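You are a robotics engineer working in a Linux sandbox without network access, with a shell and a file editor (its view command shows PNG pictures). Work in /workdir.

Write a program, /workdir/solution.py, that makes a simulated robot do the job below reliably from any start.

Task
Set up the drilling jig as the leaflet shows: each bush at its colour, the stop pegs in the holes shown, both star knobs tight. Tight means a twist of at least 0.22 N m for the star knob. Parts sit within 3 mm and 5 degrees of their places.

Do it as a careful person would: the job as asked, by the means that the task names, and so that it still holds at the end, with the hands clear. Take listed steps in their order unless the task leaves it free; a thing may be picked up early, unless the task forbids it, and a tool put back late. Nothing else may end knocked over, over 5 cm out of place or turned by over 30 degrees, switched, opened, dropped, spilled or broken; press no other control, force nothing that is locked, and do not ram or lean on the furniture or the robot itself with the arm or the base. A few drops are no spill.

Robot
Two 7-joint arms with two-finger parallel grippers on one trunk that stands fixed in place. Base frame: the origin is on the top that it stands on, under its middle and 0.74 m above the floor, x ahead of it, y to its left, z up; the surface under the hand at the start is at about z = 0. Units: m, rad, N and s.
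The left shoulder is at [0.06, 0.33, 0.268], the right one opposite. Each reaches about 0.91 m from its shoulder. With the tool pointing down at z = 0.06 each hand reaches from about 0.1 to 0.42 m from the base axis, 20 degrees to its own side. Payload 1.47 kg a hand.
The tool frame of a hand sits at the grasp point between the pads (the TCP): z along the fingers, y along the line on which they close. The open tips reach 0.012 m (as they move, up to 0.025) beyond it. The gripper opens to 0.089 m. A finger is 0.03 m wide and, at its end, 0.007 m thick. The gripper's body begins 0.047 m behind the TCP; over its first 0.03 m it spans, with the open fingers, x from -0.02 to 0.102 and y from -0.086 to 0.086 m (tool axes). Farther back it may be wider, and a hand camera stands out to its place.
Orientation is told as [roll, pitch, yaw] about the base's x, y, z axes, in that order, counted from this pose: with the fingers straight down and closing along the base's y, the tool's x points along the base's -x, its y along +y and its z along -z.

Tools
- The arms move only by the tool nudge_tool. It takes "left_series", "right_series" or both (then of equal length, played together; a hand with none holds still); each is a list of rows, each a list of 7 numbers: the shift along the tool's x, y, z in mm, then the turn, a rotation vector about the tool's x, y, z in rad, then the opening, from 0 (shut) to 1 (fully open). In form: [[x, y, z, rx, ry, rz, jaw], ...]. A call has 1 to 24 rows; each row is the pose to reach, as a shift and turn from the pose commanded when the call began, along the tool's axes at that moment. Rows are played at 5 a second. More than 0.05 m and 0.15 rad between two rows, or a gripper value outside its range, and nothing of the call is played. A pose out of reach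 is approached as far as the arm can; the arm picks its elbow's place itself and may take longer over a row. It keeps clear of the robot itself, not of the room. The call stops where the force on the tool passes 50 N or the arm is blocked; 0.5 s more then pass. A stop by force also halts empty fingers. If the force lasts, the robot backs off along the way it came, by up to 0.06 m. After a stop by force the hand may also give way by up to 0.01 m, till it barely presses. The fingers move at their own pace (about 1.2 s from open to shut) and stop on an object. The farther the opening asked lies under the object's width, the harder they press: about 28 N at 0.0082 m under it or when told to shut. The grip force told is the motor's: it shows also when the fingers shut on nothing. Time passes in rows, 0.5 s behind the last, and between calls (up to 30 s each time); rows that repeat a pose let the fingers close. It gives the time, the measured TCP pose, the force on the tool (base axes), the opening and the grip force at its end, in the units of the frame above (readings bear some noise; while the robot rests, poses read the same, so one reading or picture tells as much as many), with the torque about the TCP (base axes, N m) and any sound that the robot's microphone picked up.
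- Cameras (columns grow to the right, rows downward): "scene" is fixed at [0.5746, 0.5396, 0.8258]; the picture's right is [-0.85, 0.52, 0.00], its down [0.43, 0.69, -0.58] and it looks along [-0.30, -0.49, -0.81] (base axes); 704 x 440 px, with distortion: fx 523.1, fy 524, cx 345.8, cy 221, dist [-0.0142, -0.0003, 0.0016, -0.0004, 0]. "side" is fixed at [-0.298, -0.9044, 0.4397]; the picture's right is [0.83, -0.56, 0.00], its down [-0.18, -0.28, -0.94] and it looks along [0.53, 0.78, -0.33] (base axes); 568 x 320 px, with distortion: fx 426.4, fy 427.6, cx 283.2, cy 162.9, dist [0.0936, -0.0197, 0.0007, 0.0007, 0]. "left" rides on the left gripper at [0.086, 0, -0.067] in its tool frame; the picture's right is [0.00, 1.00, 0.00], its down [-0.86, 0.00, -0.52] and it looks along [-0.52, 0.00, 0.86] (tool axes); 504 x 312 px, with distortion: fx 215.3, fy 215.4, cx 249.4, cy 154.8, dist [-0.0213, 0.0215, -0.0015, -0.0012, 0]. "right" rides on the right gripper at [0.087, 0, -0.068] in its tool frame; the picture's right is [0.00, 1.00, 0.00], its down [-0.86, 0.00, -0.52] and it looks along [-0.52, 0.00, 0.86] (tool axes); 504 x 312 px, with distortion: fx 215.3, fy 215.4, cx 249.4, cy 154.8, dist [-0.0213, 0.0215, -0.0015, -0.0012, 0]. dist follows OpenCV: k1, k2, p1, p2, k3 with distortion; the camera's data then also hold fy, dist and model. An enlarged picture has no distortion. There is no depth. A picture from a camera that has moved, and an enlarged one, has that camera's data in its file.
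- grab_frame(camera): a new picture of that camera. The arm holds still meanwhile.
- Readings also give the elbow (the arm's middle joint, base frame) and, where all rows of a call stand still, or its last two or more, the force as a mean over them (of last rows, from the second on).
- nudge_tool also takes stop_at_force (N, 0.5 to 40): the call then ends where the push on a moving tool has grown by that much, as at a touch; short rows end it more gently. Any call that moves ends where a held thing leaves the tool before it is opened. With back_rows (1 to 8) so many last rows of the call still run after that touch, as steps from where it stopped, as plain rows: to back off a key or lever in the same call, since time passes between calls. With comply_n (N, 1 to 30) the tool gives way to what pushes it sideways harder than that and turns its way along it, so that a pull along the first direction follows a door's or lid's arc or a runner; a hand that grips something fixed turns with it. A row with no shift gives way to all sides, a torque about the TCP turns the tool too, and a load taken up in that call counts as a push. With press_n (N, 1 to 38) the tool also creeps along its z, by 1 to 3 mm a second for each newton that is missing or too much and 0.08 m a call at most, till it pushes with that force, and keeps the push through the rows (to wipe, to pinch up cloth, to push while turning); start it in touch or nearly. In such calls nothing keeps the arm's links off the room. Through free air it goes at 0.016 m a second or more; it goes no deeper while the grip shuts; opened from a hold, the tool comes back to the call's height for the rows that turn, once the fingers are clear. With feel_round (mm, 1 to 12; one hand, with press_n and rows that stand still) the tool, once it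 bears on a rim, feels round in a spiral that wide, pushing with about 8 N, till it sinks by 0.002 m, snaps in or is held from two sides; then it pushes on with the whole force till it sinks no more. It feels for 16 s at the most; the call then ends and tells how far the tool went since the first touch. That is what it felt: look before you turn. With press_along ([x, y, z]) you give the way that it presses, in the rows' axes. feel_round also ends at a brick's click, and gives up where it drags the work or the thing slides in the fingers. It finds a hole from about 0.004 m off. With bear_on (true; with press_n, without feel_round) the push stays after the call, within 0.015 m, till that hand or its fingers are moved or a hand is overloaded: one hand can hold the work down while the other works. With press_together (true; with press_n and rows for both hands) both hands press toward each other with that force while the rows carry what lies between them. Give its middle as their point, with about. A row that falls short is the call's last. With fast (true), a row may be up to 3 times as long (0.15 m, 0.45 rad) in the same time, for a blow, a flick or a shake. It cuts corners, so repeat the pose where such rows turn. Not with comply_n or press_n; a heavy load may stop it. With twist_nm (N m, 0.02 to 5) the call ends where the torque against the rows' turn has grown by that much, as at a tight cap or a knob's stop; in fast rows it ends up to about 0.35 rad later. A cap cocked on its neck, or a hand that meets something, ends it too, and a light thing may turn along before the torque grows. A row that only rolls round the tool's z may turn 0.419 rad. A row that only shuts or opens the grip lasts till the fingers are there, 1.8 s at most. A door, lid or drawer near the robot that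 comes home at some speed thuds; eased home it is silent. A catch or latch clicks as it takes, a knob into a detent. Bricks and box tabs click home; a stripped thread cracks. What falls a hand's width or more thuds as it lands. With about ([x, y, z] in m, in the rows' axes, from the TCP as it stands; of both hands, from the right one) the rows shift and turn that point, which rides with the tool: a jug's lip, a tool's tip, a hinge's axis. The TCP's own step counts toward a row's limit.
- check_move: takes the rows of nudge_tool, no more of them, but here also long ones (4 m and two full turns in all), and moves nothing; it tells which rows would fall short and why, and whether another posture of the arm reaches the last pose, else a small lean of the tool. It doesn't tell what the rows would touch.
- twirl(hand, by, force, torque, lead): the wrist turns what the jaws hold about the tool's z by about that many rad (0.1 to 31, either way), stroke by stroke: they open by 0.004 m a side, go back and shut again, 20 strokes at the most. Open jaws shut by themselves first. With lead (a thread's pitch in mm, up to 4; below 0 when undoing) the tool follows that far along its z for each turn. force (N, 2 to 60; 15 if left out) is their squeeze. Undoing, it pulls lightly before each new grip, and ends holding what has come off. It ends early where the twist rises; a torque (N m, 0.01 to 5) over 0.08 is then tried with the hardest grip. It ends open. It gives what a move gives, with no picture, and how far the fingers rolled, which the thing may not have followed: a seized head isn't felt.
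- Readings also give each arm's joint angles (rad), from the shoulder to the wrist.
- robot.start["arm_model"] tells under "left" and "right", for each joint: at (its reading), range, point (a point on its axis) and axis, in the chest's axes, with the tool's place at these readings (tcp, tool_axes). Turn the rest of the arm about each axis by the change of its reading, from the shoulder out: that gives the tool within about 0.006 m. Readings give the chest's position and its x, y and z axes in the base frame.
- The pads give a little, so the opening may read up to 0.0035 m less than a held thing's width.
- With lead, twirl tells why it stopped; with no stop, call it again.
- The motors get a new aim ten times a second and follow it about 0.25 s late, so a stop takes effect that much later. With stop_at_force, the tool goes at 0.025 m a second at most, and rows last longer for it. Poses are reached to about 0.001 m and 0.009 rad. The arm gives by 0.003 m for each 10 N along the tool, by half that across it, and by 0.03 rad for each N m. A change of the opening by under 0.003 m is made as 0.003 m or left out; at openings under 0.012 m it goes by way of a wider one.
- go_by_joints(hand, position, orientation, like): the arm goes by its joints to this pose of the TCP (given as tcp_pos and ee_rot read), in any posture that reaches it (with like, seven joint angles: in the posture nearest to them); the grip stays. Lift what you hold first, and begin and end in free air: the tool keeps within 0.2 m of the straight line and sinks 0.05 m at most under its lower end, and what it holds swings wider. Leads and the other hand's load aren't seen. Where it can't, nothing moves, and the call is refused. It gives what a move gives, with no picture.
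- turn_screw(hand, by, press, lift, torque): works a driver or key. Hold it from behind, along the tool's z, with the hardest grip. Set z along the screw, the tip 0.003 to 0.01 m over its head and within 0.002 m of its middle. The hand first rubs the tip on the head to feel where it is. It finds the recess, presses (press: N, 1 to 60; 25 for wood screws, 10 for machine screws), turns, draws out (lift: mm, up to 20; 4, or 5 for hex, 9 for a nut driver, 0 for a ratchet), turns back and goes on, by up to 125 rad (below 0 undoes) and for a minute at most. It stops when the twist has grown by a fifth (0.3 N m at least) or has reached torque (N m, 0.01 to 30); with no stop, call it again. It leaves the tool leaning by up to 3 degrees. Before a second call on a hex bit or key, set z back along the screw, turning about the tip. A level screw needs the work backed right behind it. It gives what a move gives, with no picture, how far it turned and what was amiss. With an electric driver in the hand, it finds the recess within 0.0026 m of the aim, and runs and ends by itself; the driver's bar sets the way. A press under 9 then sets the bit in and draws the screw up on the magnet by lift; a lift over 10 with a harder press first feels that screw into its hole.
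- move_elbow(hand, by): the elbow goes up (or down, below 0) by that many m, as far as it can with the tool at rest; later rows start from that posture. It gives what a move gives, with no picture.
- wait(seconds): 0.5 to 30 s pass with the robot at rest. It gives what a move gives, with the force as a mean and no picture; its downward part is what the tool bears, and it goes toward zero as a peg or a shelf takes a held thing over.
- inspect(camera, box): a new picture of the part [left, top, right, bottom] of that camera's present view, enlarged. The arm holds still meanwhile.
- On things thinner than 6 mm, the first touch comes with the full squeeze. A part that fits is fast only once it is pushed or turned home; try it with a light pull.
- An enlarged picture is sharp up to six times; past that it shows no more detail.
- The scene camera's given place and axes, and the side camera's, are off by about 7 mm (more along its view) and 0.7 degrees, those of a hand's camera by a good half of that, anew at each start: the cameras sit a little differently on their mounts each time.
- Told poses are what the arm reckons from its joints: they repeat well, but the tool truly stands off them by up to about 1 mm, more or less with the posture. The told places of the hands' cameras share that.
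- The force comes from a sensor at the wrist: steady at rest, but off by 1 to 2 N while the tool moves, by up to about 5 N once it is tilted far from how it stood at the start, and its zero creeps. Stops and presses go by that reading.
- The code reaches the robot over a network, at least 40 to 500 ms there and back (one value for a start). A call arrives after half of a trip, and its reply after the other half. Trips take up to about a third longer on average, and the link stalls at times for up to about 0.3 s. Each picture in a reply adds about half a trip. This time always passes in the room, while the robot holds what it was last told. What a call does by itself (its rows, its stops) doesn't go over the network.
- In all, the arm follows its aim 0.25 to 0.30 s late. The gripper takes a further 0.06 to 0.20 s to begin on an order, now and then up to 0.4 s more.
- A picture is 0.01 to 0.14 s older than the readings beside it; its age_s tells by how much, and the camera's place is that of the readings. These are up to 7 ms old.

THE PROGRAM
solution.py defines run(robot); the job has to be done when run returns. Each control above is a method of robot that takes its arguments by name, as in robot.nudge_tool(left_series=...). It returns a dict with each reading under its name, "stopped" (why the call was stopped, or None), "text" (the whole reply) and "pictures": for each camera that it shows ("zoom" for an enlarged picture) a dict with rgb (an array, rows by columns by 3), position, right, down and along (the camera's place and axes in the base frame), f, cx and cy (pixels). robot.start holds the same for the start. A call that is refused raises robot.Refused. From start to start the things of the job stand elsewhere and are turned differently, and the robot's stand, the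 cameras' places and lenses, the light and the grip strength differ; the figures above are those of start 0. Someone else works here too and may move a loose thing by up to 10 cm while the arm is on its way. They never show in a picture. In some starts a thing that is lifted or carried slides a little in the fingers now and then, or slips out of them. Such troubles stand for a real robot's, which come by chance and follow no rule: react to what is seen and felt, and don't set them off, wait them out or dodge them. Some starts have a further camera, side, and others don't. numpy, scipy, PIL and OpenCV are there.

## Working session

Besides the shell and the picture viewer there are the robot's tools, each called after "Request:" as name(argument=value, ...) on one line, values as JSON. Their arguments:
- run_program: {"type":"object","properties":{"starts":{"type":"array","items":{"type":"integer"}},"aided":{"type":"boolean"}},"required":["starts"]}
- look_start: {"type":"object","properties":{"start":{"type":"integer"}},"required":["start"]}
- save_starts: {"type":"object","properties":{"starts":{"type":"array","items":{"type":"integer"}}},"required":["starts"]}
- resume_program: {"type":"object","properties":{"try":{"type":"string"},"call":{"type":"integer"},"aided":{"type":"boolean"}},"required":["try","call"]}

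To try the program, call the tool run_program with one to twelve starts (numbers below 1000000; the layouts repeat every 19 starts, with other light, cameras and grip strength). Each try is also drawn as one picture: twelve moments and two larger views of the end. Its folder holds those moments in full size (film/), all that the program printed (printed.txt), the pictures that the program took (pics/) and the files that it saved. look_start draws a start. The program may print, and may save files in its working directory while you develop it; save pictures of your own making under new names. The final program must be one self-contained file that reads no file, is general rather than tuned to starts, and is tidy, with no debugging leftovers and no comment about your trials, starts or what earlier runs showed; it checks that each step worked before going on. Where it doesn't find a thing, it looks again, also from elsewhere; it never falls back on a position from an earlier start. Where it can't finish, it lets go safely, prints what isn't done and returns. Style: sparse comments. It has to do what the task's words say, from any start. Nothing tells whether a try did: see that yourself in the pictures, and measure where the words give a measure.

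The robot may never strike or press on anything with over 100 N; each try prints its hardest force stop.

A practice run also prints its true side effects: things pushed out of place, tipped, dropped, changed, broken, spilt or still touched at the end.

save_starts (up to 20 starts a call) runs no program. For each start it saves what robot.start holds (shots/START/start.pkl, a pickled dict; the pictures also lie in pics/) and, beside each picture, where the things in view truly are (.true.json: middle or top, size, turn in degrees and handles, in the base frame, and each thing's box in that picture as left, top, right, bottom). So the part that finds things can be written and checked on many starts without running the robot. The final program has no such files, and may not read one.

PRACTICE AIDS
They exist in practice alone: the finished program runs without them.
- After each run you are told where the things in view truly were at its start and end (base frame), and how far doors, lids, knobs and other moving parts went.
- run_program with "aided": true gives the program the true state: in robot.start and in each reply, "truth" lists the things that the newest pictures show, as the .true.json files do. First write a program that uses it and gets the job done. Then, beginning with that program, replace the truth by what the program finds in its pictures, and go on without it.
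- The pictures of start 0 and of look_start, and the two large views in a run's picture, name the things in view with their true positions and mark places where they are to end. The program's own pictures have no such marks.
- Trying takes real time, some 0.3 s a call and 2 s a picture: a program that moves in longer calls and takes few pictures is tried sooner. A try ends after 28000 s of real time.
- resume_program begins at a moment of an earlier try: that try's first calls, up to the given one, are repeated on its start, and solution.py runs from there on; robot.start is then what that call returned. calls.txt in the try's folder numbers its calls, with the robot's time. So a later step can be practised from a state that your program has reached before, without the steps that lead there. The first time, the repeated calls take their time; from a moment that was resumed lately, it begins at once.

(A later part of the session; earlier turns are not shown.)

Request:
run_program(starts=[247,248,249,252,255,256,259,265])

```text
start 247: the program ran to its end; ended at 1401 s after 790 calls; force stops 0; side effects: none; picture: runs/028_start247/film.png
truly, at the start (base frame, m): pinned fence middle [0.355, -0.446, 0.019], turned 177.0 degrees; red drill bush middle [0.357, -0.27, 0.022], turned -88.0 degrees; yellow drill bush middle [0.416, -0.09, 0.013], turned -71.0 degrees; green drill bush middle [0.359, -0.31, 0.022], turned -88.0 degrees; blue drill bush middle [0.255, -0.223, 0.013], turned -108.0 degrees; guide bar middle [0.394, 0.267, 0.027], turned -100.0 degrees; riser block middle [0.079, 0.208, 0.015], turned -76.0 degrees; brass stop peg middle [0.203, -0.428, 0.016], turned 141.0 degrees; riser block middle [0.127, -0.021, 0.015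], turned 115.0 degrees; wide washer middle [0.173, 0.329, 0.023], turned -106.0 degrees; brass stop peg middle [0.278, -0.365, 0.016], turned 126.0 degrees; star knob middle [0.103, -0.228, 0.013], turned -45.0 degrees; star knob middle [0.223, -0.308, 0.013], turned 132.0 degrees; leaflet middle [0.564, -0.032, 0.133], turned -93.0 degrees; bush holder middle [0.382, -0.289, 0.011], turned -88.0 degrees; bar rest middle [0.394, 0.267, 0.01], turned -100.0 degrees
truly, at the end (base frame, m): pinned fence middle [0.337, 0.0, 0.024], turned -90.0 degrees; red drill bush middle [0.315, 0.054, 0.062], turned -71.0 degrees; yellow drill bush middle [0.315, 0.018, 0.062], turned -40.0 degrees; green drill bush middle [0.315, -0.018, 0.062], turned -10.0 degrees; blue drill bush middle [0.315, -0.054, 0.062], turned -60.0 degrees; guide bar middle [0.315, 0.0, 0.055], turned -90.0 degrees; riser block middle [0.315, -0.1, 0.033], turned -90.0 degrees; wide washer middle [0.315, -0.099, 0.063], turned 174.0 degrees; brass stop peg middle [0.263, -0.04, 0.02], turned -60.0 degrees; riser block middle [0.315, 0.1, 0.033], turned -180.0 degrees; wide washer middle [0.315, 0.1, 0.063], turned 174.0 degrees; brass stop peg middle [0.263, 0.08, 0.02], turned 165.0 degrees; star knob middle [0.315, 0.1, 0.077], turned -67.0 degrees; star knob middle [0.315, -0.1, 0.077], turned 58.0 degrees
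The jig is set up.

start 248: the program ran to its end; ended at 1705 s after 910 calls; force stops 0; side effects: none; picture: runs/028_start248/film.png
truly, at the start (base frame, m): pinned fence middle [0.361, -0.116, 0.009], turned 104.0 degrees; red drill bush middle [0.216, -0.32, 0.013], turned -106.0 degrees; yellow drill bush middle [0.209, -0.175, 0.013], turned 61.0 degrees; green drill bush middle [0.393, -0.382, 0.01], turned 76.0 degrees; blue drill bush middle [0.24, -0.226, 0.013], turned -179.0 degrees; guide bar middle [0.298, 0.298, 0.027], turned -91.0 degrees; riser block middle [0.16, 0.258, 0.015], turned 119.0 degrees; wide washer middle [0.215, 0.392, 0.023], turned -84.0 degrees; brass stop peg middle [0.2, -0.492, 0.016], turned -174.0 degrees; riser block middle [0.112, 0.012, 0.015], turned 78.0 degrees; wide washer middle [0.22, 0.344, 0.023], turned -84.0 degrees; brass stop peg middle [0.227, -0.448, 0.016], turned -68.0 degrees; star knob middle [0.104, -0.116, 0.013], turned 169.0 degrees; star knob middle [0.117, -0.404, 0.013], turned 89.0 degrees; leaflet middle [0.519, -0.024, 0.133], turned -88.0 degrees; bush holder middle [0.322, -0.305, 0.011], turned -90.0 degrees
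truly, at the end (base frame, m): pinned fence middle [0.287, 0.0, 0.024], turned -90.0 degrees; red drill bush middle [0.265, 0.054, 0.062], turned -166.0 degrees; yellow drill bush middle [0.265, 0.019, 0.062], turned 76.0 degrees; green drill bush middle [0.265, -0.017, 0.062], turned 166.0 degrees; blue drill bush middle [0.265, -0.053, 0.062], turned -89.0 degrees; guide bar middle [0.265, 0.0, 0.055], turned -90.0 degrees; riser block middle [0.265, -0.1, 0.033], turned 91.0 degrees; wide washer middle [0.265, -0.1, 0.063], turned 92.0 degrees; brass stop peg middle [0.213, -0.04, 0.02], turned -45.0 degrees; riser block middle [0.265, 0.1, 0.033], turned 0.0 degrees; wide washer middle [0.265, 0.1, 0.063], turned 3.0 degrees; brass stop peg middle [0.213, 0.08, 0.02], turned 123.0 degrees; star knob middle [0.265, 0.1, 0.077], turned 177.0 degrees; star knob middle [0.265, -0.1, 0.077], turned 161.0 degrees
The jig is set up.

start 249: the program ran to its end; ended at 1262 s after 766 calls; force stops 0; side effects: none; picture: runs/028_start249/film.png
truly, at the start (base frame, m): pinned fence middle [0.479, -0.336, 0.019], turned -84.0 degrees; red drill bush middle [0.398, -0.435, 0.022], turned -90.0 degrees; yellow drill bush middle [0.346, -0.332, 0.013], turned -51.0 degrees; green drill bush middle [0.562, -0.38, 0.013], turned -173.0 degrees; blue drill bush middle [0.455, -0.205, 0.013], turned -143.0 degrees; guide bar middle [0.461, 0.12, 0.027], turned -89.0 degrees; riser block middle [0.141, 0.214, 0.015], turned 175.0 degrees; wide washer middle [0.168, 0.128, 0.023], turned -92.0 degrees; brass stop peg middle [0.294, -0.573, 0.016], turned -177.0 degrees; riser block middle [0.146, -0.136, 0.015], turned -111.0 degrees; wide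 washer middle [0.167, 0.08, 0.023], turned -92.0 degrees; brass stop peg middle [0.559, -0.475, 0.016], turned 46.0 degrees; star knob middle [0.23, -0.295, 0.013], turned -46.0 degrees; star knob middle [0.266, -0.47, 0.013], turned -43.0 degrees; leaflet middle [0.611, -0.133, 0.133], turned -90.0 degrees; bush holder middle [0.422, -0.455, 0.011], turned -90.0 degrees
truly, at the end (base frame, m): pinned fence middle [0.387, -0.15, 0.024], turned 90.0 degrees; red drill bush middle [0.365, -0.096, 0.062], turned 0.0 degrees; yellow drill bush middle [0.366, -0.132, 0.062], turned -51.0 degrees; green drill bush middle [0.366, -0.168, 0.062], turned -52.0 degrees; blue drill bush middle [0.366, -0.204, 0.062], turned -157.0 degrees; guide bar middle [0.365, -0.15, 0.055], turned -90.0 degrees; riser block middle [0.365, -0.25, 0.033], turned -90.0 degrees; wide washer middle [0.366, -0.25, 0.063], turned -180.0 degrees; brass stop peg middle [0.313, -0.19, 0.02], turned -152.0 degrees; wide washer middle [0.365, -0.05, 0.063], turned -122.0 degrees; brass stop peg middle [0.313, -0.07, 0.02], turned 76.0 degrees; star knob middle [0.365, -0.05, 0.077], turned -137.0 degrees; star knob middle [0.365, -0.25, 0.077], turned -2.0 degrees
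The jig is set up.

start 252: the program ran to its end; ended at 1771 s after 851 calls; force stops 0; side effects: none; picture: runs/028_start252/film.png
truly, at the start (base frame, m): pinned fence middle [0.531, -0.34, 0.023], turned 138.0 degrees; red drill bush middle [0.418, -0.341, 0.022], turned -93.0 degrees; yellow drill bush middle [0.471, -0.116, 0.013], turned -155.0 degrees; green drill bush middle [0.271, -0.306, 0.013], turned 146.0 degrees; blue drill bush middle [0.42, -0.301, 0.022], turned -93.0 degrees; guide bar middle [0.423, 0.217, 0.027], turned -117.0 degrees; riser block middle [0.227, -0.233, 0.015], turned -157.0 degrees; wide washer middle [0.293, 0.227, 0.023], turned -96.0 degrees; brass stop peg middle [0.309, -0.375, 0.016], turned 15.0 degrees; riser block middle [0.15, 0.147, 0.015], turned 117.0 degrees; wide washer middle [0.288, 0.179, 0.023], turned -96.0 degrees; brass stop peg middle [0.4, -0.566, 0.016], turned 14.0 degrees; star knob middle [0.169, -0.108, 0.013], turned -50.0 degrees; star knob middle [0.273, -0.437, 0.013], turned 53.0 degrees; bush holder middle [0.441, -0.363, 0.011], turned -93.0 degrees; leaflet middle [0.629, -0.045, 0.133], turned -90.0 degrees
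truly, at the end (base frame, m): pinned fence middle [0.387, -0.05, 0.024], turned 90.0 degrees; red drill bush middle [0.365, 0.005, 0.062], turned -62.0 degrees; yellow drill bush middle [0.365, -0.032, 0.062], turned -110.0 degrees; green drill bush middle [0.365, -0.067, 0.062], turned -125.0 degrees; blue drill bush middle [0.365, -0.103, 0.062], turned -17.0 degrees; guide bar middle [0.365, -0.05, 0.055], turned -90.0 degrees; riser block middle [0.365, -0.15, 0.033], turned -90.0 degrees; wide washer middle [0.365, -0.15, 0.063], turned -115.0 degrees; brass stop peg middle [0.313, 0.03, 0.02], turned 58.0 degrees; riser block middle [0.365, 0.051, 0.033], turned -180.0 degrees; wide washer middle [0.365, 0.051, 0.063], turned -113.0 degrees; brass stop peg middle [0.313, -0.09, 0.02], turned 30.0 degrees; star knob middle [0.365, 0.05, 0.077], turned -62.0 degrees; star knob middle [0.365, -0.15, 0.077], turned 108.0 degrees
Trying again: the right arm was stopped on its way: stopped in row 1 (right hand): the held thing left the tool; the commanded pose is now the measured one.
Trying again: the right arm was stopped on its way: stopped (right hand): the held thing left the tool; the commanded pose is now the measured one.
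The jig is set up.

start 255: the program ran to its end; ended at 1834 s after 1018 calls; force stops 0; side effects: none; picture: runs/028_start255/film.png
truly, at the start (base frame, m): pinned fence middle [0.505, -0.14, 0.019], turned 172.0 degrees; red drill bush middle [0.305, -0.171, 0.01], turned -136.0 degrees; yellow drill bush middle [0.195, 0.034, 0.013], turned 101.0 degrees; green drill bush middle [0.305, -0.26, 0.013], turned 39.0 degrees; blue drill bush middle [0.291, -0.114, 0.013], turned -97.0 degrees; guide bar middle [0.345, 0.387, 0.027], turned -86.0 degrees; riser block middle [0.142, 0.22, 0.015], turned -16.0 degrees; wide washer middle [0.162, 0.442, 0.023], turned -91.0 degrees; brass stop peg middle [0.233, -0.315, 0.016], turned 27.0 degrees; riser block middle [0.211, 0.283, 0.015], turned 67.0 degrees; wide washer middle [0.161, 0.394, 0.023], turned -91.0 degrees; brass stop peg middle [0.432, -0.41, 0.016], turned 145.0 degrees; star knob middle [0.204, -0.115, 0.013], turned -80.0 degrees; star knob middle [0.152, -0.216, 0.013], turned 152.0 degrees; leaflet middle [0.548, 0.163, 0.133], turned -82.0 degrees; bush holder middle [0.379, -0.197, 0.011], turned -89.0 degrees
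truly, at the end (base frame, m): pinned fence middle [0.337, 0.1, 0.024], turned -90.0 degrees; red drill bush middle [0.315, 0.154, 0.062], turned -76.0 degrees; yellow drill bush middle [0.315, 0.118, 0.062], turned 101.0 degrees; green drill bush middle [0.315, 0.082, 0.062], turned 116.0 degrees; blue drill bush middle [0.315, 0.046, 0.062], turned -65.0 degrees; guide bar middle [0.315, 0.1, 0.055], turned -90.0 degrees; riser block middle [0.315, 0.0, 0.033], turned -90.0 degrees; wide washer middle [0.316, 0.0, 0.063], turned 112.0 degrees; brass stop peg middle [0.263, 0.18, 0.02], turned -124.0 degrees; riser block middle [0.315, 0.201, 0.033], turned 180.0 degrees; wide washer middle [0.315, 0.2, 0.063], turned 169.0 degrees; brass stop peg middle [0.263, 0.06, 0.02], turned -143.0 degrees; star knob middle [0.315, 0.2, 0.077], turned -13.0 degrees; star knob middle [0.315, 0.0, 0.077], turned 179.0 degrees
Trying again: the left arm was stopped on its way: stopped (left hand): the held thing left the tool; the commanded pose is now the measured one.
Trying again: the knob did not take the thread.
Trying again: the right arm was stopped on its way: stopped in row 3 (right hand): the held thing left the tool; the commanded pose is now the measured one.
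The jig is set up.

start 256: the program ran to its end; ended at 1646 s after 1068 calls; force stops 0; side effects: none; picture: runs/028_start256/film.png
truly, at the start (base frame, m): pinned fence middle [0.35, -0.205, 0.028], turned -90.0 degrees; red drill bush middle [0.298, -0.185, 0.022], turned -90.0 degrees; yellow drill bush middle [0.35, -0.011, 0.013], turned 166.0 degrees; green drill bush middle [0.493, -0.222, 0.013], turned -99.0 degrees; blue drill bush middle [0.476, -0.15, 0.013], turned -48.0 degrees; guide bar middle [0.29, 0.363, 0.027], turned -80.0 degrees; riser block middle [0.109, 0.074, 0.015], turned 4.0 degrees; wide washer middle [0.155, 0.368, 0.023], turned -73.0 degrees; brass stop peg middle [0.159, -0.29, 0.016], turned -94.0 degrees; riser block middle [0.135, 0.247, 0.015], turned -36.0 degrees; wide washer middle [0.169, 0.322, 0.023], turned -73.0 degrees; brass stop peg middle [0.24, -0.198, 0.016], turned 117.0 degrees; star knob middle [0.219, -0.121, 0.013], turned 94.0 degrees; star knob middle [0.158, -0.244, 0.013], turned 180.0 degrees; leaflet middle [0.486, 0.131, 0.133], turned -89.0 degrees; bush holder middle [0.322, -0.205, 0.011], turned -90.0 degrees
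truly, at the end (base frame, m): pinned fence middle [0.287, 0.1, 0.024], turned -90.0 degrees; red drill bush middle [0.265, 0.154, 0.062], turned -37.0 degrees; yellow drill bush middle [0.265, 0.117, 0.062], turned -89.0 degrees; green drill bush middle [0.265, 0.082, 0.062], turned -38.0 degrees; blue drill bush middle [0.265, 0.046, 0.062], turned -120.0 degrees; guide bar middle [0.265, 0.1, 0.055], turned -90.0 degrees; riser block middle [0.265, 0.2, 0.033], turned 90.0 degrees; wide washer middle [0.265, 0.0, 0.063], turned -180.0 degrees; brass stop peg middle [0.213, 0.06, 0.02], turned 16.0 degrees; riser block middle [0.265, 0.0, 0.033], turned 0.0 degrees; wide washer middle [0.265, 0.2, 0.063], turned -113.0 degrees; brass stop peg middle [0.213, 0.18, 0.02], turned -105.0 degrees; star knob middle [0.265, 0.2, 0.077], turned 109.0 degrees; star knob middle [0.265, 0.0, 0.077], turned 116.0 degrees
Trying again: the fence met something over its seat.
Trying again: the fence met something over its seat.
Trying again: the fence met something over its seat.
Trying again: the right arm was stopped on its way: stopped in row 5 (right hand): the held thing left the tool; the commanded pose is now the measured one.
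Trying again: the blue bush could not be lifted.
Trying again: the blue bush could not be lifted.
Trying again: the stop peg could not be lifted.
The jig is set up.

start 259: the program ran to its end; ended at 1421 s after 885 calls; force stops 0; side effects: none; picture: runs/028_start259/film.png
truly, at the start (base frame, m): pinned fence middle [0.439, -0.336, 0.028], turned -137.0 degrees; red drill bush middle [0.365, -0.213, 0.022], turned -83.0 degrees; yellow drill bush middle [0.439, -0.018, 0.013], turned 85.0 degrees; green drill bush middle [0.267, -0.135, 0.013], turned -84.0 degrees; blue drill bush middle [0.22, -0.115, 0.013], turned 91.0 degrees; guide bar middle [0.357, 0.365, 0.027], turned -86.0 degrees; riser block middle [0.179, 0.203, 0.015], turned -167.0 degrees; wide washer middle [0.211, 0.357, 0.023], turned -109.0 degrees; brass stop peg middle [0.194, -0.161, 0.016], turned 143.0 degrees; riser block middle [0.157, 0.027, 0.015], turned 126.0 degrees; wide washer middle [0.195, 0.311, 0.023], turned -109.0 degrees; brass stop peg middle [0.211, -0.304, 0.016], turned 149.0 degrees; star knob middle [0.079, 0.058, 0.013], turned 39.0 degrees; star knob middle [0.139, -0.232, 0.013], turned 140.0 degrees; leaflet middle [0.576, 0.101, 0.133], turned -88.0 degrees; bush holder middle [0.392, -0.23, 0.011], turned -83.0 degrees
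truly, at the end (base frame, m): pinned fence middle [0.337, 0.1, 0.024], turned -90.0 degrees; red drill bush middle [0.315, 0.154, 0.062], turned -23.0 degrees; yellow drill bush middle [0.315, 0.118, 0.062], turned 69.0 degrees; green drill bush middle [0.315, 0.082, 0.062], turned -38.0 degrees; blue drill bush middle [0.315, 0.046, 0.062], turned 106.0 degrees; guide bar middle [0.315, 0.1, 0.055], turned -90.0 degrees; riser block middle [0.315, 0.2, 0.033], turned 0.0 degrees; wide washer middle [0.315, 0.001, 0.063], turned -158.0 degrees; brass stop peg middle [0.263, 0.18, 0.02], turned 72.0 degrees; riser block middle [0.315, 0.0, 0.033], turned 0.0 degrees; wide washer middle [0.315, 0.2, 0.063], turned -110.0 degrees; brass stop peg middle [0.263, 0.06, 0.02], turned -105.0 degrees; star knob middle [0.315, 0.2, 0.077], turned -14.0 degrees; star knob middle [0.315, 0.0, 0.077], turned 117.0 degrees
Trying again: the left arm was stopped on its way: stopped (left hand): the held thing left the tool; the commanded pose is now the measured one.
Trying again: the guide bar could not be lifted.
The jig is set up.

start 265: the program ran to its end; ended at 1351 s after 813 calls; force stops 1, the hardest at 50 N; side effects: none; picture: runs/028_start265/film.png
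truly, at the start (base frame, m): pinned fence middle [0.526, -0.328, 0.019], turned 133.0 degrees; red drill bush middle [0.325, -0.287, 0.022], turned -95.0 degrees; yellow drill bush middle [0.416, -0.125, 0.013], turned 169.0 degrees; green drill bush middle [0.322, -0.327, 0.022], turned -95.0 degrees; blue drill bush middle [0.454, -0.21, 0.013], turned -24.0 degrees; guide bar middle [0.389, 0.299, 0.027], turned -97.0 degrees; riser block middle [0.074, 0.206, 0.015], turned -10.0 degrees; wide washer middle [0.288, 0.263, 0.023], turned -100.0 degrees; brass stop peg middle [0.319, -0.367, 0.024], turned -95.0 degrees; riser block middle [0.152, 0.025, 0.015], turned -58.0 degrees; wide washer middle [0.28, 0.216, 0.023], turned -100.0 degrees; brass stop peg middle [0.315, -0.407, 0.024], turned -95.0 degrees; star knob middle [0.153, -0.062, 0.013], turned 149.0 degrees; star knob middle [0.193, -0.235, 0.013], turned -63.0 degrees; leaflet middle [0.569, 0.0, 0.133], turned -90.0 degrees; washer holder middle [0.284, 0.24, 0.013], turned -100.0 degrees
truly, at the end (base frame, m): pinned fence middle [0.337, 0.0, 0.024], turned -90.0 degrees; red drill bush middle [0.315, 0.055, 0.062], turned -64.0 degrees; yellow drill bush middle [0.315, 0.019, 0.062], turned -161.0 degrees; green drill bush middle [0.315, -0.017, 0.062], turned -61.0 degrees; blue drill bush middle [0.315, -0.054, 0.062], turned 161.0 degrees; guide bar middle [0.315, 0.0, 0.055], turned -90.0 degrees; riser block middle [0.315, -0.101, 0.033], turned 0.0 degrees; wide washer middle [0.315, -0.1, 0.063], turned -128.0 degrees; brass stop peg middle [0.263, 0.08, 0.02], turned 142.0 degrees; riser block middle [0.315, 0.1, 0.033], turned -90.0 degrees; wide washer middle [0.315, 0.1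, 0.063], turned -129.0 degrees; brass stop peg middle [0.263, -0.04, 0.02], turned -89.0 degrees; star knob middle [0.315, 0.1, 0.077], turned 160.0 degrees; star knob middle [0.315, -0.1, 0.077], turned -74.0 degrees
The jig is set up.
```

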